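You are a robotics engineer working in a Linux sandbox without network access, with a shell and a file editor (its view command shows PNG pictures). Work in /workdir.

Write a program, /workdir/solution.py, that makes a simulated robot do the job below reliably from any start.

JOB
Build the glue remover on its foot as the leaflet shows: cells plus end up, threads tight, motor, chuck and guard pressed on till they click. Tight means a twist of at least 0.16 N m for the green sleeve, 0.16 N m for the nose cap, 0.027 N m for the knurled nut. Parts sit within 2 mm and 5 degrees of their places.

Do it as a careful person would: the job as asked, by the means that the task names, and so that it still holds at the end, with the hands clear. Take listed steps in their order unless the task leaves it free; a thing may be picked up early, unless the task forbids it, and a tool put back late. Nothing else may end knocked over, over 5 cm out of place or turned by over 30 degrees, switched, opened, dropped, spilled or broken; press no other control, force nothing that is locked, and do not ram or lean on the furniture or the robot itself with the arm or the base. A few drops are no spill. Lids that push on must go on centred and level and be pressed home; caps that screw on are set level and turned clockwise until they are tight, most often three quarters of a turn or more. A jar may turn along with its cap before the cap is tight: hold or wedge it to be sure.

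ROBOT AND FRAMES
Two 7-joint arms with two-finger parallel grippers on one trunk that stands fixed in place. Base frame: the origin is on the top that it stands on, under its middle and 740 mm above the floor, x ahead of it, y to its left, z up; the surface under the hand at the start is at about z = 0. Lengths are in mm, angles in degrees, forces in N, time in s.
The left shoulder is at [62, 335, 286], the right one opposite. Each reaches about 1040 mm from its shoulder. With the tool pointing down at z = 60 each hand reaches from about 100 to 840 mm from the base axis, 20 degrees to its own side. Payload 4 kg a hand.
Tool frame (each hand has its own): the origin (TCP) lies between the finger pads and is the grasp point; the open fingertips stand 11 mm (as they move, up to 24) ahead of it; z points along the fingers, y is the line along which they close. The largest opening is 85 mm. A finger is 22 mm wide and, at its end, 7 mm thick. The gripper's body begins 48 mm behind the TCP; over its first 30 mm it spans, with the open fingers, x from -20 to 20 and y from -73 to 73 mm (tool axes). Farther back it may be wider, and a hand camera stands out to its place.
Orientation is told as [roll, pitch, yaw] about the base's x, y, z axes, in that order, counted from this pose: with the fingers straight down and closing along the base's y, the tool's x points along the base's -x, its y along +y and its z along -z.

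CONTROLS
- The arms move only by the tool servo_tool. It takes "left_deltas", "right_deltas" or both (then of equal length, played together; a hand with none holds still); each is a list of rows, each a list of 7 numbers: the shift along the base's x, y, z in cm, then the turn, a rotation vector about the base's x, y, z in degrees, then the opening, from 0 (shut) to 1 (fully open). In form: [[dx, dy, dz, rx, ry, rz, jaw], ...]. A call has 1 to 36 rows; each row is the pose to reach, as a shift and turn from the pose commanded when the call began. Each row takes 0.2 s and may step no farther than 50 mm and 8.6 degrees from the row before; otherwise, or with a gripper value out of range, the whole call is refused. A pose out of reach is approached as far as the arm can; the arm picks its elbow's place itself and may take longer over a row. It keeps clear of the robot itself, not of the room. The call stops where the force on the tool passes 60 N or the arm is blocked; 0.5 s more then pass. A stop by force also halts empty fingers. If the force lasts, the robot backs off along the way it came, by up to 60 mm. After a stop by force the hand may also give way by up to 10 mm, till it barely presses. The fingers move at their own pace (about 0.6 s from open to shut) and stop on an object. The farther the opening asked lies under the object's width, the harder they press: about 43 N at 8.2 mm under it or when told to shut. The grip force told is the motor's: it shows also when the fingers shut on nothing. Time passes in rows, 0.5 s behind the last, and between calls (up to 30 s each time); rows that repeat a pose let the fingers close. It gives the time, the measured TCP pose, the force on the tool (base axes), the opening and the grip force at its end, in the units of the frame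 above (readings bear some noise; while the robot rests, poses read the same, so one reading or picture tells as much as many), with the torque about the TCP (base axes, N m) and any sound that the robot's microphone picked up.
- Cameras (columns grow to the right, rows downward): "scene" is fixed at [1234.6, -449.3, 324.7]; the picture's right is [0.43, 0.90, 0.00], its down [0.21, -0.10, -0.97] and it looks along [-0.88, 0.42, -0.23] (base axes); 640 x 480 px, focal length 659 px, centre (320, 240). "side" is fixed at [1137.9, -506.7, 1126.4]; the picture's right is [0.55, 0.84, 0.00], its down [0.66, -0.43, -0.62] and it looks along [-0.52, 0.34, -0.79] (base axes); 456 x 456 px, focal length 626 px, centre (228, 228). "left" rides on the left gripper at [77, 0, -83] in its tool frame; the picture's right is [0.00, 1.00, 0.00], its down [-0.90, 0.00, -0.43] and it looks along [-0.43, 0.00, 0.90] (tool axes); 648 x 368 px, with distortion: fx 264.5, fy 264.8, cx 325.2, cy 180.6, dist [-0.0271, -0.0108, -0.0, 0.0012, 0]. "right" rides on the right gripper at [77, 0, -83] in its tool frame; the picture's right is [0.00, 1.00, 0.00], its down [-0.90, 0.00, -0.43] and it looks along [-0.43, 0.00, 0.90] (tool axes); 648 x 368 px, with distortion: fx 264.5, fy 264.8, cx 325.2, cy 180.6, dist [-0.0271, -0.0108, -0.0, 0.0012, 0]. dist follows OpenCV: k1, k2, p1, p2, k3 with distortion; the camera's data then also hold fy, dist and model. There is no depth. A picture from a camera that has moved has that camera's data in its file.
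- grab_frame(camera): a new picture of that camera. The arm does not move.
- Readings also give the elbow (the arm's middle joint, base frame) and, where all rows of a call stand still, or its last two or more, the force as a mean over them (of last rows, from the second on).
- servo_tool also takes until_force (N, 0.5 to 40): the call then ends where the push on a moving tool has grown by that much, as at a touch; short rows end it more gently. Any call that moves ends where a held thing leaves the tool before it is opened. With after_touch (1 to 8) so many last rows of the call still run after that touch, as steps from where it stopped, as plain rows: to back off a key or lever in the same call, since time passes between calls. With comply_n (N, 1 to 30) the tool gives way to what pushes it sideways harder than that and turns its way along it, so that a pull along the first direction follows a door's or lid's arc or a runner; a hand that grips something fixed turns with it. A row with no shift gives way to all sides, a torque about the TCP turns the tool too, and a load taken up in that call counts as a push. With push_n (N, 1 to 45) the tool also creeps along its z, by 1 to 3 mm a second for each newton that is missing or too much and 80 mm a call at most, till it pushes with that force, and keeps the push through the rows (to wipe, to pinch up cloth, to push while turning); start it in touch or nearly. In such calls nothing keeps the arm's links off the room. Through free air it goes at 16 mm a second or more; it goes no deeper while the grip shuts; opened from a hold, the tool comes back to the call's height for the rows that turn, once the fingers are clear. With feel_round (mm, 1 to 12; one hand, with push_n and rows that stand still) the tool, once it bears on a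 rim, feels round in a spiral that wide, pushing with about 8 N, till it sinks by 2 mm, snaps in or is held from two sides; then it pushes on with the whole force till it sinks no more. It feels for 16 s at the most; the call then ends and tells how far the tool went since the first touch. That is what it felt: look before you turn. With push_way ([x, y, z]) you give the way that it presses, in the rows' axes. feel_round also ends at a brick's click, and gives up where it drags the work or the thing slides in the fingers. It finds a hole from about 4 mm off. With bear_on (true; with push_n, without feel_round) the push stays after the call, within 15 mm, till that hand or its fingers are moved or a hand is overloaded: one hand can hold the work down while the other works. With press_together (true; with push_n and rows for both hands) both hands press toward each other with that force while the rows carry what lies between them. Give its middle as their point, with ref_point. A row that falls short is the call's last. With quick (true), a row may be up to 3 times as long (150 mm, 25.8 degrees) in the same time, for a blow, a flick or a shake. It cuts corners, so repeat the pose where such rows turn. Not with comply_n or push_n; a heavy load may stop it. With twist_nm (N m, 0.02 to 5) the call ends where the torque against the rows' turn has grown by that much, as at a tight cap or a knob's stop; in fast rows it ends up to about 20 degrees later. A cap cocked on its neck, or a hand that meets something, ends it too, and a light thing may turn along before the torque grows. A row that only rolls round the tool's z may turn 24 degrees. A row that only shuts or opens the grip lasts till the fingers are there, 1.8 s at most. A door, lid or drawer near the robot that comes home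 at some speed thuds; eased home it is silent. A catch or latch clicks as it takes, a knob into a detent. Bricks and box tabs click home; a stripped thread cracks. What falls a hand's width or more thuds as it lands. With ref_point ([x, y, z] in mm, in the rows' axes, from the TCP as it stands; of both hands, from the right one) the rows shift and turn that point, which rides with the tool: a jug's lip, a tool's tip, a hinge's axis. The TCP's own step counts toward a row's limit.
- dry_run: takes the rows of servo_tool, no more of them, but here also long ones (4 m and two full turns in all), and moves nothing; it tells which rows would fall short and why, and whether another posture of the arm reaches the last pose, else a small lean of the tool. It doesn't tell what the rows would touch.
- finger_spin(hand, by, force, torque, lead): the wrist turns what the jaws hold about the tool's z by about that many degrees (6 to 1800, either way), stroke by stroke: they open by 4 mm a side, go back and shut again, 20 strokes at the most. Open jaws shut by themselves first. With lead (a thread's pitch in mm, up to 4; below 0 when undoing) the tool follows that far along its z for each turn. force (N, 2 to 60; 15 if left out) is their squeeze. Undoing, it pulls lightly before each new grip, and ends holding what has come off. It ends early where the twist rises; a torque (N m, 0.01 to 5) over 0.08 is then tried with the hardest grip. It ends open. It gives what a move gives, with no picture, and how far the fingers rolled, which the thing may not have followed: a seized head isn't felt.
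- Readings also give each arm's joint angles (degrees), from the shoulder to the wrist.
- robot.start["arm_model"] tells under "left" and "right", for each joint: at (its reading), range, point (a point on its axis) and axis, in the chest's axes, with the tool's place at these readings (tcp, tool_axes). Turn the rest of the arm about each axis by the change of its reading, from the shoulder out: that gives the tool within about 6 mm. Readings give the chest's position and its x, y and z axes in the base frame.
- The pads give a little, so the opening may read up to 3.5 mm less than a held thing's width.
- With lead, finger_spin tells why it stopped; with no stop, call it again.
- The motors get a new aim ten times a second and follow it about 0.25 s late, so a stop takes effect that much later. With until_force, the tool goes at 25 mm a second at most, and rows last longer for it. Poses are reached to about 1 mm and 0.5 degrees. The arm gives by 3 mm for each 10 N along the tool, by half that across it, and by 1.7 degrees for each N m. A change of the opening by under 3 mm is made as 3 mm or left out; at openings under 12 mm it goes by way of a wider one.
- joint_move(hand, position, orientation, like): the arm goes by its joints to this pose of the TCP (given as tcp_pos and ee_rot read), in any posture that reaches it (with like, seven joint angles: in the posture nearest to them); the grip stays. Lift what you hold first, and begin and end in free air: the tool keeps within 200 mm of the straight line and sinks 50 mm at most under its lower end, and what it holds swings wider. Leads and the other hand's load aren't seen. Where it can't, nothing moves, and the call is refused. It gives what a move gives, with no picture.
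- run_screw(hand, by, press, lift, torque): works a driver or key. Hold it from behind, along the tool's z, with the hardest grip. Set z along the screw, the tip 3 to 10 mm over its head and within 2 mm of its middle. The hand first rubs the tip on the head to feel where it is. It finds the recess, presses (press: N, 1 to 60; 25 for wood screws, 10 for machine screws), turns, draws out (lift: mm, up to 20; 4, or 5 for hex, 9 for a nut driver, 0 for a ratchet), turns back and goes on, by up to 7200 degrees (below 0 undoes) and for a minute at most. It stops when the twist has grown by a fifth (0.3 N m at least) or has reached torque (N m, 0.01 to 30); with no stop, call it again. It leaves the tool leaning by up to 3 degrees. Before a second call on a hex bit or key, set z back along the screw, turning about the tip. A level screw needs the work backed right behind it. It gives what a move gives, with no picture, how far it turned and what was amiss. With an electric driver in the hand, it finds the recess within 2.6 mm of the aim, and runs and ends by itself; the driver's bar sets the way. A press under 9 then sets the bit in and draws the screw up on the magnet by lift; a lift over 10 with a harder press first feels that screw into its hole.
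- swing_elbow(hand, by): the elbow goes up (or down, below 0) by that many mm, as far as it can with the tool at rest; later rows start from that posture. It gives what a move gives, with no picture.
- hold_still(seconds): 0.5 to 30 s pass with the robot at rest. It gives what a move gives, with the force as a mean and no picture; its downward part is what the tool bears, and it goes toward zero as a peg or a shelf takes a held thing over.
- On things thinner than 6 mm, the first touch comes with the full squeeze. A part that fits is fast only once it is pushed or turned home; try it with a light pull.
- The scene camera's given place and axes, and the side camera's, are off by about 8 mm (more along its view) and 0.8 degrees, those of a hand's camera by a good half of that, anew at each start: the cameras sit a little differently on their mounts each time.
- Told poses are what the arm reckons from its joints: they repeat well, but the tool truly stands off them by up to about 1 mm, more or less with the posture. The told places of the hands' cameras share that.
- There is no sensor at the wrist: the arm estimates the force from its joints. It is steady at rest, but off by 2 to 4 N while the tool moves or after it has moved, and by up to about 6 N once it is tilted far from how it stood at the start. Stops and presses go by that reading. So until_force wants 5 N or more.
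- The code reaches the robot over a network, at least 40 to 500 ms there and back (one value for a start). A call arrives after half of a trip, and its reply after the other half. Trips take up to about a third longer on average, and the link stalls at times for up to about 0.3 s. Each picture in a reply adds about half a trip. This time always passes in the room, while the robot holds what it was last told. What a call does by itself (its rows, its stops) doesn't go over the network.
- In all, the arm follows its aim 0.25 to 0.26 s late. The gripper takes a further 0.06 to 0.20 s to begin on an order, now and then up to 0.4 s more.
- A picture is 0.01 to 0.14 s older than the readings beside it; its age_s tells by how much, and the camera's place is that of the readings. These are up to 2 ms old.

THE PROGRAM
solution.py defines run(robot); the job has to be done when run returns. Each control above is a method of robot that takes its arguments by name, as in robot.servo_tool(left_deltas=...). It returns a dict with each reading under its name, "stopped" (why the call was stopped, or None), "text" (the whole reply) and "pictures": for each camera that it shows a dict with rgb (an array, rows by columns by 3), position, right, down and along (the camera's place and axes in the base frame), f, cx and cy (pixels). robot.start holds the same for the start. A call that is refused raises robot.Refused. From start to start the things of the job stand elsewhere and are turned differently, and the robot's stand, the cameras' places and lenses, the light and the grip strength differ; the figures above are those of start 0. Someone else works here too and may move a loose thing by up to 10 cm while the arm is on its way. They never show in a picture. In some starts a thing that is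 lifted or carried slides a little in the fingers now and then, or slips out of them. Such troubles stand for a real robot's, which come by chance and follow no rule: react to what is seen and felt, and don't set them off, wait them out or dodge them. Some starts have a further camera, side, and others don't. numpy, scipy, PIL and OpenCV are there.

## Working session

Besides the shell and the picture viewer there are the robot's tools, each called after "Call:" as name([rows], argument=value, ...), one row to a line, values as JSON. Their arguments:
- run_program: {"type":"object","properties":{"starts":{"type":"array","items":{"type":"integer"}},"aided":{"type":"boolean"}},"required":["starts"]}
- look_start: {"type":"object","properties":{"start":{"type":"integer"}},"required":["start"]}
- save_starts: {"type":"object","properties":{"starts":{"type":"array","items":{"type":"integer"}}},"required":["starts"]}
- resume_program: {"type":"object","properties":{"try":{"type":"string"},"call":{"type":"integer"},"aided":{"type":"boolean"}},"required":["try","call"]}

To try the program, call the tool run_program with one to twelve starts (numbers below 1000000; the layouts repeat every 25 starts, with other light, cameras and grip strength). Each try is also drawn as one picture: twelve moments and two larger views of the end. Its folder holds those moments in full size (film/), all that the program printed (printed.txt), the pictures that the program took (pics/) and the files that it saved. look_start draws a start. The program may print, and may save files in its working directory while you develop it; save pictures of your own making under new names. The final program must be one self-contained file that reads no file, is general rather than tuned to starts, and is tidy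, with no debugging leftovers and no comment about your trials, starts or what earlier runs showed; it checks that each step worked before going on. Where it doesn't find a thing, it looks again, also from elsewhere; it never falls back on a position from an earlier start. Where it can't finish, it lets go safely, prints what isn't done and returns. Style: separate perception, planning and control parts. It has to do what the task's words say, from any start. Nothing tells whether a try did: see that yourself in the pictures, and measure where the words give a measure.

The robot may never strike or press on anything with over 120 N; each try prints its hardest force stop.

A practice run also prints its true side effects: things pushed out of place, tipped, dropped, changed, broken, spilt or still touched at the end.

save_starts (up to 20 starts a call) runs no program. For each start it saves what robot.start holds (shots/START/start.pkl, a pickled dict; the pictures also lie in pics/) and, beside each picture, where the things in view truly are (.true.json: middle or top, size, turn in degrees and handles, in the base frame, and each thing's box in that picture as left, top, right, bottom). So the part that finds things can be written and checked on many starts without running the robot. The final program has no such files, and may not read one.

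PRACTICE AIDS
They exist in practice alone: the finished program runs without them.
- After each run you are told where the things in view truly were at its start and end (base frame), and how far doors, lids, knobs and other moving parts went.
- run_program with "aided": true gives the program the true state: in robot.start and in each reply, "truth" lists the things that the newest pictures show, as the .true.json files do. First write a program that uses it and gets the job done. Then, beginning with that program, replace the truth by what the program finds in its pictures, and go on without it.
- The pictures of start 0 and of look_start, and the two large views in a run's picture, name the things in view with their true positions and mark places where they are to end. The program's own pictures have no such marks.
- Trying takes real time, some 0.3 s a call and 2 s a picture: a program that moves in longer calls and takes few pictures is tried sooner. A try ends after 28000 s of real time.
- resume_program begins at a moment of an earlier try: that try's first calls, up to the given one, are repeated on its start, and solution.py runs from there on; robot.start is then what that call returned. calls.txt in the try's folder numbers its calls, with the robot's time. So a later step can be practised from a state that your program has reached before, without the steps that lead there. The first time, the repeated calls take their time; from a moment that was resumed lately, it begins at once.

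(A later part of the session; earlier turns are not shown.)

```bash
cd /workdir; cat src/30_vision.py src/50_kinematics.py src/70_control.py
```

```text
# ======================================================================================
# Perception: pictures, and fitting shapes to them
# ======================================================================================

def fingertip(width):
    """How far the fingertips stand ahead of the TCP at this opening."""
    return 24.3 - 57.3 + np.sqrt(57.3 ** 2 - (width / 2 - 5) ** 2)


def finger_boxes(width):
    """Lower and upper corners of boxes round the hand's +y half, in the tool frame."""
    tip, inner = fingertip(width), width / 2
    return np.array([[[-11.8, inner - 0.6, tip - 40], [11.8, inner + 14.5, tip + 1]],
                     [[-20, inner - 5, tip - 62], [20, inner + 34, tip - 35]],
                     [[-24, -1, -110], [24, 76, -44]]])


class View:
    """A picture with its camera. For a hand camera, tool and width tell where the fingers are."""

    def __init__(self, picture, mount=None, tool=None, width=None):
        axes = np.array([picture["right"], picture["down"], picture["along"]], float).T
        self.told = Pose(picture["position"], Rotation.from_matrix(axes).as_matrix())
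        self.camera = self.told if mount is None else self.told @ mount
        self.focal = np.array([picture["f"], picture.get("fy", picture["f"])], float)
        self.centre = np.array([picture["cx"], picture["cy"]], float)
        self.lens = np.array(picture.get("dist", np.zeros(5)), float)
        self.rgb = np.asarray(picture["rgb"])[..., :3].astype(np.float32)
        self.size = np.array(self.rgb.shape[1::-1])
        self.tool, self.width = tool, width
        self._slopes = {}

    def _distort(self, xy):
        k1, k2, p1, p2, k3 = self.lens[:5]
        x, y = xy[..., 0], xy[..., 1]
        r2 = np.minimum(x * x + y * y, 3.0)
        gain = 1 + r2 * (k1 + r2 * (k2 + r2 * k3))
        return np.stack([x * gain + 2 * p1 * x * y + p2 * (r2 + 2 * x * x),
                         y * gain + p1 * (r2 + 2 * y * y) + 2 * p2 * x * y], -1)

    def project(self, points, camera=None):
        local = (camera or self.camera).local(points)
        return self._distort(local[..., :2] / np.maximum(local[..., 2:], 1.0)) * self.focal + self.centre

    def rays(self, pixels):
        seen = (np.asarray(pixels, float) - self.centre) / self.focal
        xy = seen.copy()
        for _ in range(8):
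            xy += seen - self._distort(xy)
        return unit(np.concatenate([xy, np.ones_like(xy[..., :1])], -1) @ self.camera.R.T)

    def at_height(self, pixels, z):
        rays = self.rays(pixels)
        return self.camera.p + rays * ((z - self.camera.p[2]) / np.minimum(rays[..., 2:], -1e-3))

    def jacobian(self, points):
        """Pixels per mm of shift, for each point: (n, 2, 3)."""
        here = self.project(points)
        return np.stack([self.project(points + 0.1 * e) - here for e in np.eye(3)], -1) / 0.1

    def scale(self, point):
        """Pixels per mm at a point."""
        return self.focal[0] / max(self.camera.local(point)[2], 1.0)

    def sees(self, points, border=4):
        """Which points lie in the picture and aren't behind the hand."""
        pixels = self.project(points)
        seen = ((pixels > border) & (pixels < self.size - 1 - border)).all(-1) & (self.camera.local(points)[:, 2] > 20)
        if self.tool is not None:
            eye = self.tool.local(self.camera.p)
            for mirror in ([1, 1, 1], [1, -1, 1]):
                ray = (self.tool.local(points) - eye) * mirror
                ray[np.abs(ray) < 1e-6] = 1e-6
                cuts = (finger_boxes(self.width)[:, :, None] - eye * mirror) / ray
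                enter, leave = cuts.min(1).max(-1), cuts.max(1).min(-1)
                seen &= ~((enter < leave) & (enter < 1) & (leave > 0)).any(0)
        return seen

    def slopes(self, blur=0.0):
        """Edge strength (0 to 1) times the cosine and sine of twice the edge's normal angle."""
        if blur not in self._slopes:
            if blur:
                self._slopes[blur] = cv2.GaussianBlur(self.slopes(), (0, 0), blur)
            else:
                level = cv2.GaussianBlur(np.log(self.rgb + 18), (0, 0), 0.7)
                grey = level.mean(2, keepdims=True)
                level = 2.0 * (level - grey) + 0.6 * grey
                gx, gy = (cv2.Scharr(level, -1, *d) / 32 for d in ((1, 0), (0, 1)))
                field = np.dstack([(gx * gx - gy * gy).sum(2), 2 * (gx * gy).sum(2)])
                size = np.sqrt(norm(field)) + 1e-6
                ridge = (size / cv2.dilate(size, np.ones((3, 3), np.uint8))) ** 2
                self._slopes[0.0] = field * (ridge / (size * size + 0.035 ** 2))[..., None]
        return self._slopes[blur]


def sample(image, pixels):
    """Bilinear look-up; pixels has the shape (n, m, 2)."""
    return cv2.remap(image, pixels.astype(np.float32), None, cv2.INTER_LINEAR, borderMode=cv2.BORDER_CONSTANT)


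def unhidden(view, points, others):
    seen = view.sees(points)
    for shape, pose in others:
        seen &= ~shape.hides(pose.local(points), pose.local(view.camera.p))
    return seen


def outline_in(view, shape, pose, others=()):
    """The shape's visible edges: points, pixels, normals in the picture and weights."""
    points, tangents, weights = shape.outline(pose.local(view.camera.p))
    points, tangents = pose(points), tangents @ pose.R.T
    seen = unhidden(view, points, others) & (points[:, 2] > -0.5)
    points, tangents, weights = points[seen], tangents[seen], weights[seen]
    pixels = view.project(points)
    along = (view.project(points + 0.1 * tangents) - pixels) / 0.1
    return points, pixels, unit(along) @ [[0, 1], [-1, 0]], weights * norm(along)


def edge_support(view, pixels, normals, blur=0.0):
    """How well edges in the picture agree with these normals; pixels has the shape (n, m, 2)."""
    double = np.stack([normals[:, 0] ** 2 - normals[:, 1] ** 2, 2 * normals[:, 0] * normals[:, 1]], -1)
    return (sample(view.slopes(blur), pixels) * double[:, None]).sum(-1)


def edge_score(views, shape, pose, others=()):
    got = total = 0.0
    for view in views:
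        _, pixels, normals, weights = outline_in(view, shape, pose, others)
        if len(pixels):
            near = pixels[:, None] + np.array([-0.5, 0, 0.5])[:, None] * normals[:, None]
            got += weights @ edge_support(view, near, normals).max(1)
            total += weights.sum()
    return got / (total + 10.0)


def nearest_edges(view, pixels, normals, reach):
    """For each pixel, the offset along its normal of the likeliest edge, and that edge's strength."""
    step = 0.5
    offsets = np.arange(-reach - 1, reach + 1.01, step)
    tangents = normals @ [[0, 1], [-1, 0]]
    line = pixels[:, None] + offsets[:, None] * normals[:, None]
    colour = sum(sample(view.rgb, line + side * tangents[:, None]) for side in (-0.7, 0, 0.7)) / 3
    slope = norm(colour[:, 2:] - colour[:, :-2]) / (np.sqrt(colour[:, 1:-1].mean((1, 2)))[:, None] + 4)
    slope = gaussian_filter1d(slope, 0.8, axis=1, mode="nearest")
    mid, low, high, offsets = slope[:, 1:-1], slope[:, :-2], slope[:, 2:], offsets[2:-2]
    strength = mid * mid / (mid * mid + 0.7 ** 2) * ((mid >= low) & (mid > high))
    best = (strength * np.sqrt(mid) * np.exp(-(offsets / reach) ** 2)).argmax(1)
    rows = np.arange(len(best))
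    mid, low, high = mid[rows, best], low[rows, best], high[rows, best]
    return offsets[best] + step * (0.5 * (high - low) / np.maximum(2 * mid - low - high, 1e-6)).clip(-1, 1), \
        strength[rows, best]


def refine(views, shape, pose, freedom, axes=None, prior=None, others=(), reaches=(4, 3, 2, 2, 1.5, 1.5)):
    """Fit a shape's pose to edges. freedom gives how far it may be expected to shift (3 values)
    and turn (3 values) from the prior pose, along the given axes, about its middle."""
    axes = np.eye(3) if axes is None else axes
    prior = prior or pose
    firmness = 1 / np.maximum(np.array(freedom, float), 1e-3) ** 2
    for reach in reaches:
        middle = pose(shape.middle)
        rows, misses, weights = [], [], []
        for view in views:
            points, pixels, normals, weight = outline_in(view, shape, pose, others)
            if len(points):
                offset, strength = nearest_edges(view, pixels, normals, reach)
                pull = np.einsum("ni,nij->nj", normals, view.jacobian(points))
                rows.append(np.hstack([pull @ axes, np.radians(np.cross(points - middle, pull)) @ axes]))
                misses.append(offset)
                weights.append(weight * strength / 8)
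        if not rows:
            break
        rows, misses, weights = np.vstack(rows), np.concatenate(misses), np.concatenate(weights)
        drift = np.r_[(middle - prior(shape.middle)) @ axes, rotvec(pose.R @ prior.R.T) @ axes]
        step = np.zeros(6)
        for width in reach * np.array([1.0, 0.6, 0.4, 0.3]):
            trust = weights / (1 + ((misses - rows @ step) / width) ** 2) ** 2 / 0.3 ** 2
            step = np.linalg.solve((rows.T * trust) @ rows + np.diag(firmness),
                                   (rows.T * trust) @ misses - firmness * drift)
        pose = pose.turned(turn(axes @ step[3:]), middle).shifted(axes @ step[:3])
    return pose
# ======================================================================================
# Planning: the arms' kinematics and what they have to keep clear of
# ======================================================================================

def turns_about(axis, degrees):
    """One rotation matrix for each angle."""
    K = np.cross(np.eye(3), axis)
    angle = np.radians(degrees)[:, None, None]
    return np.eye(3) + np.sin(angle) * K + (1 - np.cos(angle)) * (K @ K)


def zyz_angles(R, branch):
    """Euler angles z, y, z of each matrix; the middle one has the sign of branch."""
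    return np.degrees([np.arctan2(branch * R[:, 1, 2], branch * R[:, 0, 2]),
                       branch * np.arccos(R[:, 2, 2].clip(-1, 1)),
                       np.arctan2(branch * R[:, 2, 1], -branch * R[:, 2, 0])]).T


def stacked(poses):
    return np.array([pose.p for pose in poses]), np.array([pose.R for pose in poses])


class Chain:
    """Kinematics of one arm. All methods work on many postures at once."""

    HAND_BALLS = np.array([[0, 0, -260, 44], [0, 0, -210, 42], [0, 0, -160, 42], [0, 0, -115, 44], [0, 0, -80, 46],
                           [74, 0, -97, 32], [58, 22, -154, 34], [58, -22, -154, 34], [-42, 0, -92, 30],
                           [0, 52, -75, 30], [0, -52, -75, 30], [0, 54, -38, 28], [0, -54, -38, 28],
                           [0, 46, -2, 20], [0, -46, -2, 20], [0, 0, 5, 24]], float)
    LINK_BALLS = [(1, 3, share, radius) for share, radius in ((0.2, 62), (0.4, 52), (0.6, 52), (0.8, 60), (1, 68))] \
        + [(3, 5, share, radius) for share, radius in ((0.25, 58), (0.5, 48), (0.75, 48), (1, 54))]

    def __init__(self, start, side):
        model = start["arm_model"][side]
        chest = Pose(start["chest position"], np.array(start["chest axes"]).T)
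        self.at = np.array(model["at"], float)
        self.low, self.high = np.array(model["range"], float).T
        self.points, self.axes = chest(model["point"]), unit(np.array(model["axis"]) @ chest.R.T)
        self.tool = chest @ Pose(model["tcp"], Rotation.from_matrix(np.array(model["tool_axes"]).T).as_matrix())
        p, R, joints, axes = self.forward(np.zeros(7))
        self.straight_tool, self.sense = R[0], np.sign(axes[0, :, 1] + axes[0, :, 2])
        self.shoulder = np.array([*joints[0, 0, :2], joints[0, 1, 2]])
        self.upper, self.fore, self.hand = np.diff([*joints[0, [1, 3, 5], 2], p[0, 2]])
        self.base = np.array([[*self.shoulder[:2], z, r] for z, r in ((40, 54), (110, 54), (190, 56), (280, 66))])
        self.radii = np.array([ball[3] for ball in self.LINK_BALLS] + list(self.HAND_BALLS[:, 3]))

    def forward(self, q):
        """The tool's place and axes, and a point on each joint and its axis."""
        q = np.atleast_2d(q)
        R, shift, joints, axes = np.tile(np.eye(3), (len(q), 1, 1)), np.zeros((len(q), 3)), [], []
        for j in range(7):
            joints.append(R @ self.points[j] + shift)
            axes.append(R @ self.axes[j])
            R = R @ turns_about(self.axes[j], q[:, j] - self.at[j])
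            shift = joints[-1] - R @ self.points[j]
        return R @ self.tool.p + shift, R @ self.tool.R, np.stack(joints, 1), np.stack(axes, 1)

    def pose(self, q):
        p, R, _, _ = self.forward(q)
        return Pose(p[0], R[0])

    def balls(self, q):
        """Centres of the balls that cover the links and the hand."""
        p, R, joints, _ = self.forward(q)
        links = [joints[:, a] + share * (joints[:, b] - joints[:, a]) for a, b, share, _ in self.LINK_BALLS]
        return np.concatenate([np.stack(links, 1), p[:, None] + self.HAND_BALLS[:, :3] @ R.transpose(0, 2, 1)], 1)

    def solve(self, p, R, q, steps=6):
        """Move postures the least that brings the tool to the poses; also tells which got there."""
        q = np.array(np.atleast_2d(q), float)
        for step in range(steps + 1):
            at, axes_at, joints, axes = self.forward(q)
            error = np.hstack([(p - at) / 300, Rotation.from_matrix(R @ axes_at.transpose(0, 2, 1)).as_rotvec()])
            if step < steps:
                J = np.concatenate([np.cross(axes, at[:, None] - joints) / 300, axes], 2)
                move = (J @ np.linalg.solve(J.transpose(0, 2, 1) @ J + 3e-4 * np.eye(6), error[..., None]))[..., 0]
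                q += np.degrees(move * np.minimum(1, 0.35 / np.abs(move).max(1, keepdims=True).clip(1e-9)))
        return q, norm(error) < 1.0 / 300

    def slack(self, q):
        """Degrees from each posture to the nearest end of a joint; a stretched elbow is an end."""
        return np.minimum(np.minimum(q - self.low, self.high - q).min(-1), q[..., 3] - 14)

    def postures(self, poses, swivels=(0, -20, 20, -40, 40, -62, 62, -85, 85)):
        """All postures for these tool poses, as (index of the pose, joint angles)."""
        p, R = stacked(poses)
        line = p - R[:, :, 2] * self.hand - self.shoulder
        span = norm(line)
        near = np.flatnonzero((span < self.upper + self.fore - 3) & (span > 235))
        index, swivel = np.repeat(near, len(swivels)), np.radians(np.tile(swivels, len(near)))[:, None]
        if not len(index):
            return index, np.zeros((0, 7))
        along, span = unit(line[index]), span[index, None]
        lift = np.arccos((self.upper ** 2 + span ** 2 - self.fore ** 2) / (2 * self.upper * span))
        up = unit(Z - along * along[:, 2:] + 1e-6)
        upper = along * np.cos(lift) + (up * np.cos(swivel) + np.cross(along, up) * np.sin(swivel)) * np.sin(lift)
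        fore = unit(line[index] - upper * self.upper)
        hinge = unit(np.cross(upper, fore))
        shoulder = np.stack([np.cross(hinge, upper), hinge, upper], -1)
        elbow = np.degrees(np.arccos((upper * fore).sum(1).clip(-1, 1)))
        wrist = (shoulder @ turns_about(Y, elbow)).transpose(0, 2, 1) @ R[index] @ self.straight_tool.T
        q = np.vstack([np.c_[zyz_angles(shoulder, a), elbow, zyz_angles(wrist, b)] for a in (1, -1) for b in (1, -1)])
        index, q = np.tile(index, 4), q * self.sense
        keep = (self.slack(q) > -3) & (np.abs(q[:, 0]) < 135) & (np.abs(q[:, 2]) < 140)
        if not keep.any():
            return index[keep], q[keep]
        index = index[keep]
        q, reached = self.solve(p[index], R[index], q[keep], 3)
        keep = reached & (self.slack(q) > 2)
        return index[keep], q[keep]

    def awkwardness(self, q):
        """A cost for postures: joints near their ends, a low elbow, a wrist bent the other way."""
        room = np.minimum(q - self.low, self.high - q)
        elbow = self.forward(q)[2][:, 3]
        return (np.maximum(0, 1 - room / [30, 20, 30, 18, 35, 20, 35]) ** 2).sum(1) * 2 \
            + np.maximum(0, 620 - elbow[:, 2]) / 400 + np.abs(q[:, 2]) / 200 + np.abs(q[:, 4]) / 300 \
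            + 0.3 * (q[:, 5] < 0) + np.maximum(0, 35 - q[:, 3]) / 30


def hand_boxes(width, opening):
    """Boxes (lower and upper corners) round a hand whose fingers move between two widths."""
    tip, short, inner, outer = fingertip(width), fingertip(opening), width / 2, opening / 2
    half = [[[-11, inner, short - 38], [11, outer + 7.5, tip]],
            [[-11, inner + 6, short - 38], [11, outer + 14, tip - 5]],
            [[-19, inner - 4, short - 58], [19, outer + 33, tip - 36]],
            [[-20, 0, -98], [20, max(outer + 33, 66), -46]]]
    boxes = half + [[[a[0], -b[1], a[2]], [b[0], -a[1], b[2]]] for a, b in half]
    return np.array(boxes + [[[-38, -42, -310], [38, 42, -60]], [[30, -19, -122], [101, 19, -72]],
                             [[-60, -18, -115], [-30, 18, -69]], [[30, -47, -170], [90, 47, -138]]], float)


def box_gap(boxes, points):
    """Distance from the nearest of the points to the nearest of the boxes."""
    if not len(points):
        return np.inf
    return float(norm(np.maximum(np.maximum(boxes[:, None, 0] - points, points - boxes[:, None, 1]), 0)).min())


def box_corners(boxes):
    return np.concatenate([boxes[:, pick, [0, 1, 2]] for pick in itertools.product((0, 1), repeat=3)])


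class Obstacles:
    """The table, walls, the mast, the other arm and the things, as one arm has to avoid them."""

    MAST = np.array([[0, 0, 30, 56], [-15, 0, 105, 72]] + [[-25 - 13.5 * k, 0, 140 + 63 * k, 42] for k in range(13)])

    def __init__(self, chain, walls, other_balls, points):
        self.chain, self.walls, self.points = chain, walls, np.reshape(points, (-1, 3))
        self.fixed = np.vstack([self.MAST, other_balls])
        self.tree = cKDTree(self.points) if len(self.points) else None

    def arm_gap(self, q, with_hand=True, load=None):
        """Clearance of each posture. Without the hand, its nearness to table and things is left to
        hand_gap. load is a held thing, as a ball (x, y, z, r) in the tool frame."""
        chain, links = self.chain, len(self.chain.LINK_BALLS)
        centres, radii = chain.balls(q), chain.radii
        if load is not None:
            p, R, _, _ = chain.forward(q)
            centres, radii = np.concatenate([centres, (p + R @ load[:3])[:, None]], 1), np.r_[radii, load[3]]
        gaps = (norm(centres[:, :, None] - self.fixed[:, :3]) - self.fixed[:, 3]).min(2) - radii
        for normal, offset in self.walls:
            gaps = np.minimum(gaps, offset - centres @ normal - radii)
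        own = np.concatenate([np.broadcast_to(chain.base[:, :3], (len(centres), 4, 3)), centres[:, :3]], 1)
        own_gaps = (norm(centres[:, :, None] - own[:, None]) - np.r_[chain.base[:, 3], radii[:3]]).min(2) - radii
        gaps[:, links - 1:] = np.minimum(gaps, own_gaps)[:, links - 1:]
        count = len(radii) if with_hand else links + 2
        near = centres[:, :count, 2]
        if self.tree is not None:
            near = np.minimum(near, self.tree.query(centres[:, :count], distance_upper_bound=140)[0])
        gaps[:, :count] = np.minimum(gaps[:, :count], near - radii[:count])
        return gaps.min(1)

    def hand_gap(self, poses, boxes):
        """The least clearance between the things and the hand's boxes at these tool poses."""
        gap = np.inf
        for pose in poses:
            local = pose.local(self.points)
            local = local[(np.abs(local[:, :2]) < 125).all(1) & (local[:, 2] < 110) & (local[:, 2] > -330)]
            gap = min(gap, box_gap(boxes, local))
        return gap

    def route(self, start, goal, load=None):
        """Postures that lead from start to goal in straight, free joint moves, or None."""
        ends = self.arm_gap(np.array([start, goal]), load=load)

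        def free(a, b):
            q = np.linspace(a, b, int(np.abs(b - a).max() / 2.5) + 2)
            needed = np.minimum(28.0, np.minimum(ends[0] - 3 + 0.6 * norm(q - start), ends[1] - 3 + 0.6 * norm(q - goal)))
            return bool((self.arm_gap(q, load=load) > needed).all())

        if free(start, goal):
            return [goal]
        random = np.random.default_rng(0)
        trees = [[[start]], [[goal]]]
        for spread in np.linspace(12, 70, 24):
            vias = start + random.uniform(0, 1, (60, 1)) * (goal - start) + random.normal(0, spread, (60, 7))
            vias = vias[self.chain.slack(vias) > 3]
            vias = vias[self.arm_gap(vias, load=load) > 35] if len(vias) else vias
            for via in sorted(vias, key=lambda v: norm(v - start) + norm(v - goal))[:8]:
                joined = []
                for tree in trees:
                    paths = sorted(tree, key=lambda path: norm(path[-1] - via) + 40 * len(path))[:3]
                    path = next((path for path in paths if free(path[-1], via)), None)
                    joined.append(path)
                    if path:
                        tree.append(path + [via])
                if all(joined):
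                    return joined[0][1:] + [via] + joined[1][::-1]
        return None
# ======================================================================================
# Control: one arm with its hand and camera
# ======================================================================================

class Setback(Exception):
    """A step didn't work; it may be tried again."""


class Arm:
    OPEN = 85.0

    def __init__(self, robot, side):
        self.robot, self.side = robot, side
        self.chain = Chain(robot.start, side)
        self._read(robot.start)
        self.aim, self.opening = self.pose, min(self.width, self.OPEN)
        self.told_camera = self.pose.inv() @ View(robot.start["pictures"][side]).told
        self.mount = Pose()
        self.calibrated = False

    def _read(self, reply):
        def reading(name):
            return np.array(reply[self.side + "_" + name], float)

        self.reply = reply
        self.pose = Pose(reading("tcp_pos"),
                         Rotation.from_euler("xyz", reading("ee_rot"), degrees=True).as_matrix() @ TOOL_DOWN)
        self.q, self.force, self.torque = reading("joint angles"), reading("wrist_force"), reading("wrist_torque")
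        self.width = float(reading("grip_width"))

    @property
    def camera(self):
        """The camera's pose in the tool frame."""
        return self.told_camera @ self.mount

    def said(self, word):
        return word in self.reply["text"]

    def view_of(self, picture):
        view = View(picture, self.mount, width=self.width)
        view.tool = view.told @ self.told_camera.inv()
        return view

    def look(self):
        return self.view_of(self.robot.grab_frame(camera=self.side)["pictures"][self.side])

    def play(self, poses, opening=None, **options):
        """Send these poses as rows. Returns why the arm stopped early, or None."""
        self.opening = self.opening if opening is None else float(np.clip(opening, 0, self.OPEN))
        for first in range(0, len(poses), 36):
            batch = poses[first:first + 36]
            rows = [[*map(float, (pose.p - self.aim.p) / 10), *map(float, rotvec(pose.R @ self.aim.R.T)),
                     self.opening / self.OPEN] for pose in batch]
            self._read(self.robot.servo_tool(**{self.side + "_deltas": rows}, **options))
            stopped = self.reply["stopped"] or ("out of reach" if self.said("out of reach") else None)
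            self.aim = self.pose if stopped or "push_n" in options else batch[-1]
            if stopped:
                return stopped
        return None

    def move(self, *goals, step=30.0, turn_step=6.0, rest=0, opening=None, **options):
        """Go through the goals in straight lines, then rest for some rows."""
        poses, last = [], self.aim
        for goal in goals:
            distance, angle = last.gap(goal)
            count = int(max(1, np.ceil(distance / step), np.ceil(angle / turn_step)))
            poses += [last.toward(goal, (k + 1) / count) for k in range(count)]
            last = goal
        return self.play(poses + [last] * rest, opening, **options)

    def grip(self, opening):
        self.play([self.aim] * 3, opening)
        return self.width

    def joint_move(self, q):
        pose = self.chain.pose(q)
        angles = Rotation.from_matrix(pose.R @ TOOL_DOWN).as_euler("xyz", degrees=True)
        self._read(self.robot.joint_move(hand=self.side, position=pose.p.tolist(), orientation=angles.tolist(),
                                         like=q.tolist()))
        self.aim = self.pose if self.reply["stopped"] else pose
        if self.reply["stopped"]:
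            raise Setback("the %s arm was stopped on its way: %s" % (self.side, self.reply["stopped"]))

    def follow(self, route):
        """Go through postures, in joint moves short enough for the tool to stay near their chord."""
        route = list(route)
        while route:
            p = self.chain.forward(np.linspace(self.q, route[0], 13))[0]
            bows = norm(p - np.linspace(p[0], p[-1], 13)).max() > 110 or p[:, 2].min() < p[[0, -1], 2].min() - 25
            try:
                if not bows:
                    self.joint_move(route[0])
                    route.pop(0)
                    continue
            except self.robot.Refused as refusal:
                if np.abs(route[0] - self.q).max() < 8:
                    raise Setback("a joint move of the %s arm was refused: %s" % (self.side, refusal))
            route.insert(0, (self.q + route[0]) / 2)
```

```bash
cd /workdir; cat exp/x.py exp/log.py; cat tools/build.py tools/dev.py tools/rl.py tools/lay.py tools/mont.py
```

```text
np.set_printoptions(precision=2,suppress=True,linewidth=170)
def truth(o,name): return [t for t in o['truth'] if t['name']==name]
def lie(shape,c,yaw):
    R=turn(Z*yaw)@turn(Y*90);return Pose(np.array(c,float)-R@shape.middle,R)
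def show(A,tag=''):
    ex=' | '.join(l for l in A.reply['text'].split('\n') if not l.startswith(('left_','right_','chest','truth','clock')) and 'joints allow' not in l)
    print(tag,A.pose.p,'e',A.pose.p-A.aim.p,'F',A.force,'T',A.torque,'w',A.width,A.reply[A.side+'_gripper_force'],ex[:400])
FOOT0=upright([399.3,-35.2,.4],.1)
def setup(robot):
    robot=Logged(robot);A=Arm(robot,'right');L=Arm(robot,'left');A.mount=Pose([0.52,5.79,4.9],turn([-0.21,0.13,-0.13]))
    return robot,A,L
def obst(A,L,tower=0):
    pts=[upright([426,291,0],2)(LEAFLET.points),FOOT0(FOOT.points),upright([623,-28,0],-11)(BLOCK.points),FOOT0(disc(24,0,tower+30,'any').faces(5)[0][0])]+[FOOT0(f[0]) for f in disc(24,0,tower+30,'any').faces(5)]
    other=np.vstack([np.c_[L.chain.balls(L.q)[0],L.chain.radii],L.chain.base])
    return Obstacles(A.chain,[(Y,440),(-X,280)],other,np.vstack(pts))
def goto(A,L,goal,up=90,tower=0,final=True):
    """joint route to above the goal, then down"""
    O=obst(A,L,tower);h=goal.shifted(Z*up)
    _,q=A.chain.postures([goal])
    if not len(q): raise Setback('no posture')
    q2,ok=A.chain.solve(h.p,h.R,q)
    ok&=(A.chain.slack(q2)>2)&(O.arm_gap(q2)>5)&(O.arm_gap(q,False)>10)
    c=A.chain.awkwardness(q)+np.abs(q2-A.q).max(1)/300+1e3*~ok
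    if c.min()>500: raise Setback('no posture')
    A.follow(O.route(A.q,q2[c.argmin()]))
    if final: A.move(goal,rest=1)
def top(p,yaw,tilt=0): return Pose(p,turn(Z*yaw)@turn(Y*tilt)@TOOL_DOWN)
def pt(A,name,robot): 
    for t in truth(A.reply,name): print('   truth',name,t['centre'],t['yaw'],t['tilt'],t['foot_top_z'])
def nudge(A,goal,tol=.2,n=4):
    for k in range(n):
        e=goal.p-A.pose.p
        if norm(e[:2])<tol: break
        A.move(A.aim.shifted(e*.8),rest=2)
    print('   nudged',k,goal.p-A.pose.p)
def feel(A,push=12,r=3,**kw):
    t=A.reply['clock'];A.play([A.aim]*3,push_n=push,feel_round=r,**kw);show(A,'feel %.1fs'%(A.reply['clock']-t))
def inspect(A,shape,pose,name,free=[2,2,2,9,9,3],h=None):
    vs=[];p=pose.p+[0,0,h or shape.high[2]+55];y0=heading(-A.aim.R[:,0])
    for dy in(0,50):
        A.move(top(p,y0+dy*(1 if A.q[6]>0 else -1)),rest=2);vs.append(A.look())
    q=refine(vs,shape,pose,free,reaches=(5,4,3,2,2,1.5,1.5));print('inspect',name,q,'tilt',rotvec(swing(Z,q.axis)),'yaw',round(q.yaw,1),edge_score(vs,shape,q));A.play([A.aim]);pt(A,name,None);return q

def grasp(alpha,h,roll=0,d=6,w=30):
    """tool pose in the part frame: contact at height h on the axis, d from the tips"""
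    R=turn(Z*roll)@turn(Y*alpha)@TOOL_DOWN;return Pose(Z*h-R[:,2]*(fingertip(w)-d),R)
def best(A,poses):
    i,q=A.chain.postures(poses);c=A.chain.awkwardness(q)+np.abs(q-A.q).max(1)/300;k=c.argmin();print('best',i[k],q[k],c[k]);return i[k]
def standup(A,L,shape,p,name,h,w,where,d=None,alphas=(45,55,65,35),tower=60,op=None,S=None):
    S=S or [upright([*where,3],r) for r in range(0,360,20)]
    d=d or min(w/2-5,9)
    A.grip(op or w+17)
    cand=[]
    for a in alphas:
        for G in(grasp(a,h,180,d,w),grasp(-a,h,0,d,w)):
            if w<20: G=G.shifted(G.R[:,0]*np.sign(-G.R[0,0])*min(8,abs(90-a)/4))
            i,q=A.chain.postures([p@G])
            if not len(i): continue
            j,q2=A.chain.postures([s@G for s in S])
            if not len(j): continue
            O=obst(A,L,tower)
            c=A.chain.awkwardness(q)[:,None]+A.chain.awkwardness(q2)+np.abs(q[:,None]-q2).max(2)/300+abs(a-45)/100+10*(O.arm_gap(q,False)<12)[:,None]+10*(O.arm_gap(q2,False)<12)+np.array([10*(O.hand_gap([s@G],hand_boxes(w,w+17))<3 or (s@G)(box_corners(hand_boxes(w,w+17)))[:,2].min()<5) for s in S])[j]+10*(O.hand_gap([p@G],hand_boxes(w,op or w+17))<.5 or (p@G)(box_corners(hand_boxes(w,w+17)))[:,2].min()<.5)
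            k=np.unravel_index(c.argmin(),c.shape);cand.append((c.min(),a,G,S[j[k[1]]]))
    c,a,G,seat=min(cand,key=lambda e:e[0]);print('standup',c,a)
    g=p@G;goto(A,L,g.shifted(Z*40),tower=tower);v=A.look();p=refine([v],shape,p,[2,2,.01,.01,.01,3]);print(p,heading(p.axis),edge_score([v],shape,p))
    g=p@G;A.move(g.shifted(Z*8));A.move(g,rest=1,until_force=8);show(A,'at');A.grip(0);show(A,'shut');A.look();held=A.pose.inv()@p
    A.move(A.aim.shifted(Z*100),rest=1);v=A.look();h=v.tool.inv()@refine([v],shape,v.tool@held,[1,1,1,2,2,2]);print('held',held,h,rotvec(h.R@held.R.T));held=h
    g=seat@held.inv();goto(A,L,g,80,tower);v=A.look();h=v.tool.inv()@refine([v],shape,v.tool@held,[1,1,1,2,2,2]);print('held',h,rotvec(h.R@held.R.T))
    A.move(A.aim.shifted(-Z*8),step=1,until_force=5);show(A,'down');print('bottom',A.pose@held);p=A.pose@held
    A.grip(w+12);A.move(A.aim.shifted(-A.aim.axis*50),rest=1);A.look();A.move(A.aim.shifted(Z*60));pt(A,name,None)
    return upright([*p.p[:2],.2]) if p.axis[2]>.7 else p
def toppick(A,L,shape,p,h,d,w,tower=60,rolls=range(0,360,30),op=None):
    G=[grasp(0,h,r,d,w) for r in rolls];G=G[best(A,[p@g for g in G])];A.grip(op or w+16)
    goto(A,L,(p@G).shifted(Z*40),30,tower=tower);v=A.look();A.play([A.aim]);t=min(A.reply['truth'],key=lambda t:norm(np.array(t['centre'])-p(shape.middle)));p.p[:2]=np.array(t['centre'][:2])-[.7,.3];p=refine([v],shape,p,[2,2,.01,.01,.01,.01]);print(p,edge_score([v],shape,p))
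    A.move(p@G,rest=1);show(A,'at');A.grip(0);show(A,'shut');A.look();held=A.pose.inv()@p
    A.move(A.aim.shifted(Z*100),rest=1);v=A.look();h=v.tool.inv()@refine([v],shape,v.tool@held,[1,1,.01,1,1,.01]);print('held',held,h,rotvec(h.R@held.R.T));return h
def over(A,L,held,p,yaw=0,tower=60):
    g=top([0,0,0],yaw);R=swing((g@held).axis,Z);g=g.turned(R);g=g.shifted(np.array(p)-(g@held).p);goto(A,L,g.shifted(Z*40),20,tower);A.look();A.move(g,rest=1);nudge(A,g);A.look()

def pickq(A,L,G,gap=20):
    O=obst(A,L,80);i,q=A.chain.postures(G)
    if not len(i): return 99,None,None
    c=A.chain.awkwardness(q)+np.abs(q-A.q).max(1)/300+99*(O.arm_gap(q)<gap);k=c.argmin();return c[k],G[i[k]],q[k]
def underside(A,L,held):
    out=[]
    for P in([520,-120,380.],[450,-150,420.]):
      for d in(unit([0,1,0]),unit([0,1,.4]),unit([.5,1,.3]),unit([-.5,1,.3])):
        c,g,q=pickq(A,L,[Pose(P,swing(Z,-d)@turn(Z*r))@held.inv() for r in range(0,360,30)])
        R=swing(-Z,-d)@TOOL_DOWN;G=[Pose(P+d*170-turn(d*r)@R@[72,0,-83],turn(d*r)@R) for r in range(0,360,30)]
        c2=pickq(L,A,G)[0];out.append((c+c2,q,G,d))
    c,q,G,d=min(out,key=lambda e:e[0]);print(c,d)
    if c>50: return
    A.follow(obst(A,L,80).route(A.q,q));c,g,q=pickq(L,A,G,5);print(c)
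    if c>50: return
    L.follow(obst(L,A,80).route(L.q,q));L.look();L.move(g.shifted(-d*70),rest=2);L.look();L.move(g.shifted(-d*70+g.R[:,0]*50),rest=2);L.look();L.move(g)
def spin(A,tag='',**kw):
    t=A.reply['clock'];A._read(A.robot.finger_spin(hand=A.side,**kw));A.aim=A.pose;A.opening=A.width;A.robot.last_spin=A.reply['text'];show(A,'spin %s %.1fs yaw %.1f'%(kw,A.reply['clock']-t,heading(-A.pose.R[:,0])))
class Logged:
    def __init__(s,robot):
        s._r=robot;s.start=robot.start;s.Refused=robot.Refused;s._n=0
        if 'right_tcp_pos' not in s.start: s.start={**s.start,**robot.hold_still(seconds=.5)}
        if not {'left','right','scene'}<=set(s.start.get('pictures',{})):
            s.start=dict(s.start);s.start['pictures']={c:robot.grab_frame(camera=c)['pictures'][c] for c in('left','right','scene')}
        s._f=open('log.pkl','wb');s._dump('start',{},robot.start,0)
    def _dump(s,name,kw,o,dt):
        import pickle
        o=dict(o);o['pictures']={c:{**p,'rgb':cv2.imencode('.png',p['rgb'])[1]} for c,p in o.get('pictures',{}).items()}
        pickle.dump((s._n,name,kw,o,dt),s._f);s._f.flush()
    def __getattr__(s,name):
        fn=getattr(s._r,name)
        def call(**kw):
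            import time
            t=time.time();o=fn(**kw);s._n+=1;s._dump(name,kw,o,time.time()-t);return o
        return call
import sys,glob
# build.py [extra files...]: src + extras -> solution.py
def source(extra=()): return '\n\n\n'.join(open(f).read().strip('\n') for f in sorted(glob.glob('/workdir/src/*.py'))+list(extra))+'\n'
if __name__=='__main__':
    s=source(sys.argv[1:]);compile(s,'solution.py','exec');open('/workdir/solution.py','w').write(s);print(len(s.split('\n')),'lines')
import sys,time;sys.path.insert(0,'/workdir/tools')
from rl import *
import build
open('/tmp/devsrc.py','w').write(build.source())
exec(compile(build.source(),'/tmp/devsrc.py','exec'))
M0=Pose([0.52,5.79,4.9],turn([-0.21,0.13,-0.13]))
def tool_of(o,h): return Pose(o[h+'_tcp_pos'],Rotation.from_euler('xyz',o[h+'_ee_rot'],degrees=True).as_matrix()@TOOL_DOWN)
def views_of(n,h='right',mount=M0):
    V=[];last=None
    for k,name,kw,o,dt in load(n):
        if h+'_tcp_pos' in o: last=o
        if k and h in o['pictures']:
            v=View(o['pictures'][h],mount,tool_of(last,h),last[h+'_grip_width']);v.call=k;v.truth=o.get('truth');V.append(v)
    return V
def draw(v,items,centre=None,half=None,px=380,gam=.75,label='',others=()):
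    if centre is None: centre=items[0][1](items[0][0].middle)
    half=half or items[0][0].reach*1.25
    c=v.project(np.array(centre,float));s=px/2/(half*v.scale(centre))
    A=np.array([[s,0,px/2-s*c[0]],[0,s,px/2-s*c[1]]])
    im=cv2.warpAffine(v.rgb,A,(px,px),flags=cv2.INTER_CUBIC);im=(255*(im.clip(0,255)/255)**gam).astype(np.uint8)[...,::-1].copy()
    for sh,po in items:
        _,u,n,w=outline_in(v,sh,po,others)
        for a in u@A[:,:2].T+A[:,2]: cv2.circle(im,(int(a[0]*16),int(a[1]*16)),14,(0,0,255),-1,cv2.LINE_AA,4)
    cv2.putText(im,label,(3,14),0,.45,(0,255,255),1);return im
def save(ims,cols,f='/workdir/v/a.png'):
    ims=list(ims)
    while len(ims)%cols: ims.append(ims[0]*0)
    cv2.imwrite(f,np.vstack([np.hstack(ims[i:i+cols]) for i in range(0,len(ims),cols)]))
def lie(shape,c,yaw):
    R=turn(Z*yaw)@turn(Y*90);return Pose(np.array(c,float)-R@shape.middle,R)
SH={'purple cell':'CELL','contact bridge':'BRIDGE','round board':'BOARD','motor cup':'CUP','steel rod':'ROD','silver motor':'MOTOR','green sleeve':'SLEEVE','nose cap':'CAP','brass chuck':'CHUCK','knurled nut':'NUT','rod guard':'GUARD','parts block':'BLOCK'}
def true_pose(t):
    s=globals()[SH[t['name']]]
    if t['tilt']>45: return s,lie(s,t['centre'],t['yaw']-(90 if t['name']=='rod guard' else 0))
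    return s,upright([*t['centre'][:2],t['foot_top_z'][0]],t['yaw'])
def start_of(i):
    import pickle;return pickle.load(open(f'/workdir/shots/{i}/start.pkl','rb'))
def start_views(s):
    return {c:View(p,None,*((tool_of(s,c),85.) if c in('left','right') else ())) for c,p in s['pictures'].items()}
import pickle,cv2,glob,numpy as np
np.set_printoptions(precision=2,suppress=True,linewidth=170)
def rundir(n): return sorted(glob.glob(f'/workdir/runs/{int(n):03d}_*'))[0]
def load(n,pics=True):
    out=[]
    with open(rundir(n)+'/log.pkl','rb') as f:
        while True:
            try: e=pickle.load(f)
            except Exception: break
            if pics:
                for p in e[3].get('pictures',{}).values(): p['rgb']=cv2.imdecode(p['rgb'],1)
            out.append(e)
    return out
import pickle,json,glob,numpy as np,cv2
def things(i):
    T={}
    for f in glob.glob(f'/workdir/shots/{i}/pics/*.true.json'):
        for t in json.load(open(f))['things']:
            T[(t['name'],tuple(t['centre']))]=t
    return [T[k] for k in sorted(T)]
if __name__=='__main__':
    col={'brass chuck':(0,180,220),'contact bridge':(160,200,200),'green sleeve':(0,160,0),'knurled nut':(90,90,90),'leaflet':(200,200,200),'motor cup':(0,80,230),'nose cap':(0,0,0),'parts block':(60,120,170),'purple cell':(160,0,120),'rod guard':(255,160,120),'round board':(0,90,0),'silver motor':(130,130,130),'steel rod':(0,0,255)}
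    S=0.36;W=np.full((5*380,5*380,3),255,np.uint8)
    for i in range(25):
        im=np.full((380,380,3),255,np.uint8)
        P=lambda x,y:(int(190-y*S),int(370-x*S))
        for y in(330,-330):cv2.circle(im,P(60,y),int(46*S),(0,0,0),1)
        cv2.circle(im,P(0,0),int(50*S),(0,0,0),1)
        for t in things(i):
            x,y,z=t['centre'];a=np.radians(t['yaw']);sx,sy,sz=t['size']
            if t['tilt']>45: sx=sz
            if t['tilt']>45 or t['name'] in('leaflet','parts block'):
                c,s=np.cos(a),np.sin(a)
                pts=[P(x+c*u*sx/2-s*v*sy/2,y+s*u*sx/2+c*v*sy/2) for u,v in((1,1),(1,-1),(-1,-1),(-1,1))]
                cv2.fillPoly(im,[np.array(pts)],col[t['name']])
            else: cv2.circle(im,P(x,y),max(1,int(sx/2*S)),col[t['name']],-1)
            exp=90 if t['name'] in('brass chuck','green sleeve','rod guard','silver motor') else 0
            if abs(t['tilt']-exp)>2 or (t['foot_top_z'][0]>0 and t['name'] not in('round board','steel rod')):print(i,t)
        print(i,len(things(i)),end='; ')
        cv2.putText(im,str(i),(5,20),0,0.7,(0,0,0));im[0]=0;im[:,0]=0
        W[380*(i//5):380*(i//5+1),380*(i%5):380*(i%5+1)]=im
    cv2.imwrite('v/a.png',W)
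    for i in(0,25,50,1,26):
        print(i,[(t['name'][-5:],t['centre'][:2],t['yaw']) for t in things(i)][:6])
import sys,cv2,numpy as np
# mont.py out cols scale [crop=x0,y0,x1,y1] files...
out,cols,sc=sys.argv[1],int(sys.argv[2]),float(sys.argv[3]);fs=sys.argv[4:];crop=None
if fs[0].startswith('crop='): crop=[int(x) for x in fs[0][5:].split(',')];fs=fs[1:]
ims=[]
for f in fs:
    im=cv2.imread(f)
    if crop: im=im[crop[1]:crop[3],crop[0]:crop[2]]
    im=cv2.resize(im,None,fx=sc,fy=sc,interpolation=cv2.INTER_CUBIC if sc>=1 else cv2.INTER_AREA)
    cv2.putText(im,f.split('/')[-1][:-4],(3,14),0,0.5,(0,255,255),1);ims.append(im)
h=max(i.shape[0] for i in ims);w=max(i.shape[1] for i in ims)
W=np.zeros((h*((len(ims)+cols-1)//cols),w*cols,3),np.uint8)
for k,im in enumerate(ims): W[h*(k//cols):h*(k//cols)+im.shape[0],w*(k%cols):w*(k%cols)+im.shape[1]]=im
cv2.imwrite(out,W)
```

View /workdir/start0/pics/000_scene.png

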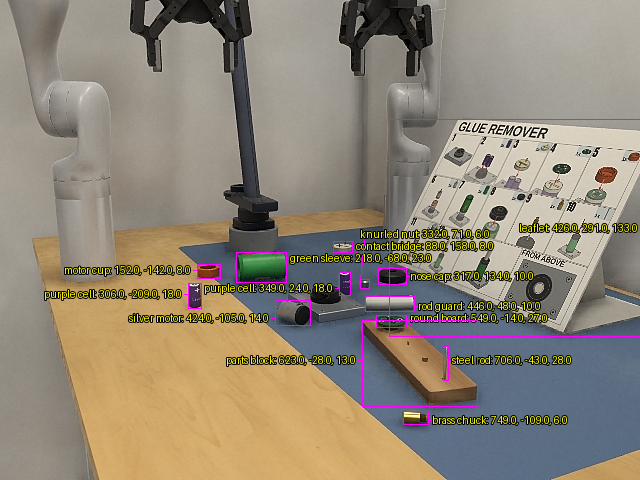

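View /workdir/start0/pics/000_side.png

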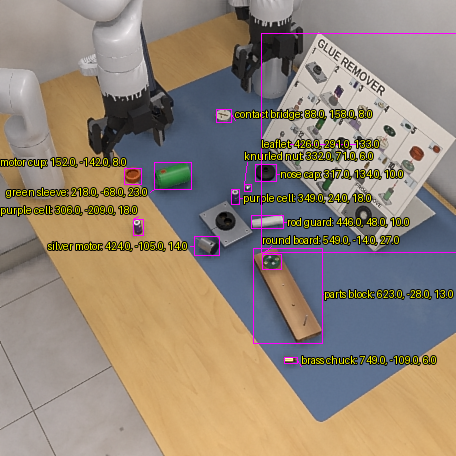

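```bash
cd /workdir; python3 tools/lay.py | tail -20; python3 tools/mont.py v/b.png 2 1 start0/pics/000_left.png start0/pics/000_right.png
```

```text
0 14; 1 14; 2 14; 3 {'name': 'knurled nut', 'centre': [423.0, 68.0, 22.0], 'size': [14.0, 14.0, 12.0], 'yaw': -169.0, 'tilt': 0, 'foot_top_z': [16.0, 28.0], 'box': [244, 106, 256, 117]}
3 14; 4 14; 5 13; 6 14; 7 14; 8 14; 9 14; 10 14; 11 14; 12 14; 13 {'name': 'knurled nut', 'centre': [543.0, -53.0, 20.0], 'size': [14.0, 14.0, 12.0], 'yaw': 92.0, 'tilt': 0, 'foot_top_z': [14.0, 26.0], 'box': [184, 182, 194, 192]}
13 14; 14 14; 15 {'name': 'knurled nut', 'centre': [573.0, 81.0, 7.0], 'size': [14.0, 14.0, 12.0], 'yaw': -1.0, 'tilt': 90, 'foot_top_z': [-3.0, 17.0], 'box': [272, 197, 281, 206]}
15 14; 16 14; 17 14; 18 14; 19 14; 20 14; 21 14; 22 14; 23 14; 24 14; 0 [('chuck', [749.0, -109.0], 58.0), ('ridge', [88.0, 158.0], 36.0), ('leeve', [218.0, -68.0], -100.0), ('d nut', [332.0, 71.0], 109.0), ('aflet', [426.0, 291.0], 2.0), ('r cup', [152.0, -142.0], -91.0)]
25 [('chuck', [749.0, -109.0], 58.0), ('ridge', [88.0, 158.0], 36.0), ('leeve', [218.0, -68.0], -100.0), ('d nut', [332.0, 71.0], 109.0), ('aflet', [426.0, 291.0], 2.0), ('r cup', [152.0, -142.0], -91.0)]
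50 [('chuck', [749.0, -109.0], 58.0), ('ridge', [88.0, 158.0], 36.0), ('leeve', [218.0, -68.0], -100.0), ('d nut', [332.0, 71.0], 109.0), ('aflet', [426.0, 291.0], 2.0), ('r cup', [152.0, -142.0], -91.0)]
1 [('chuck', [731.0, -122.0], 68.0), ('ridge', [271.0, 97.0], 97.0), ('leeve', [515.0, -157.0], 111.0), ('d nut', [620.0, -127.0], -35.0), ('aflet', [603.0, 275.0], 6.0), ('r cup', [164.0, -41.0], 1.0)]
26 [('chuck', [731.0, -122.0], 68.0), ('ridge', [271.0, 97.0], 97.0), ('leeve', [515.0, -157.0], 111.0), ('d nut', [620.0, -127.0], -35.0), ('aflet', [603.0, 275.0], 6.0), ('r cup', [164.0, -41.0], 1.0)]
```

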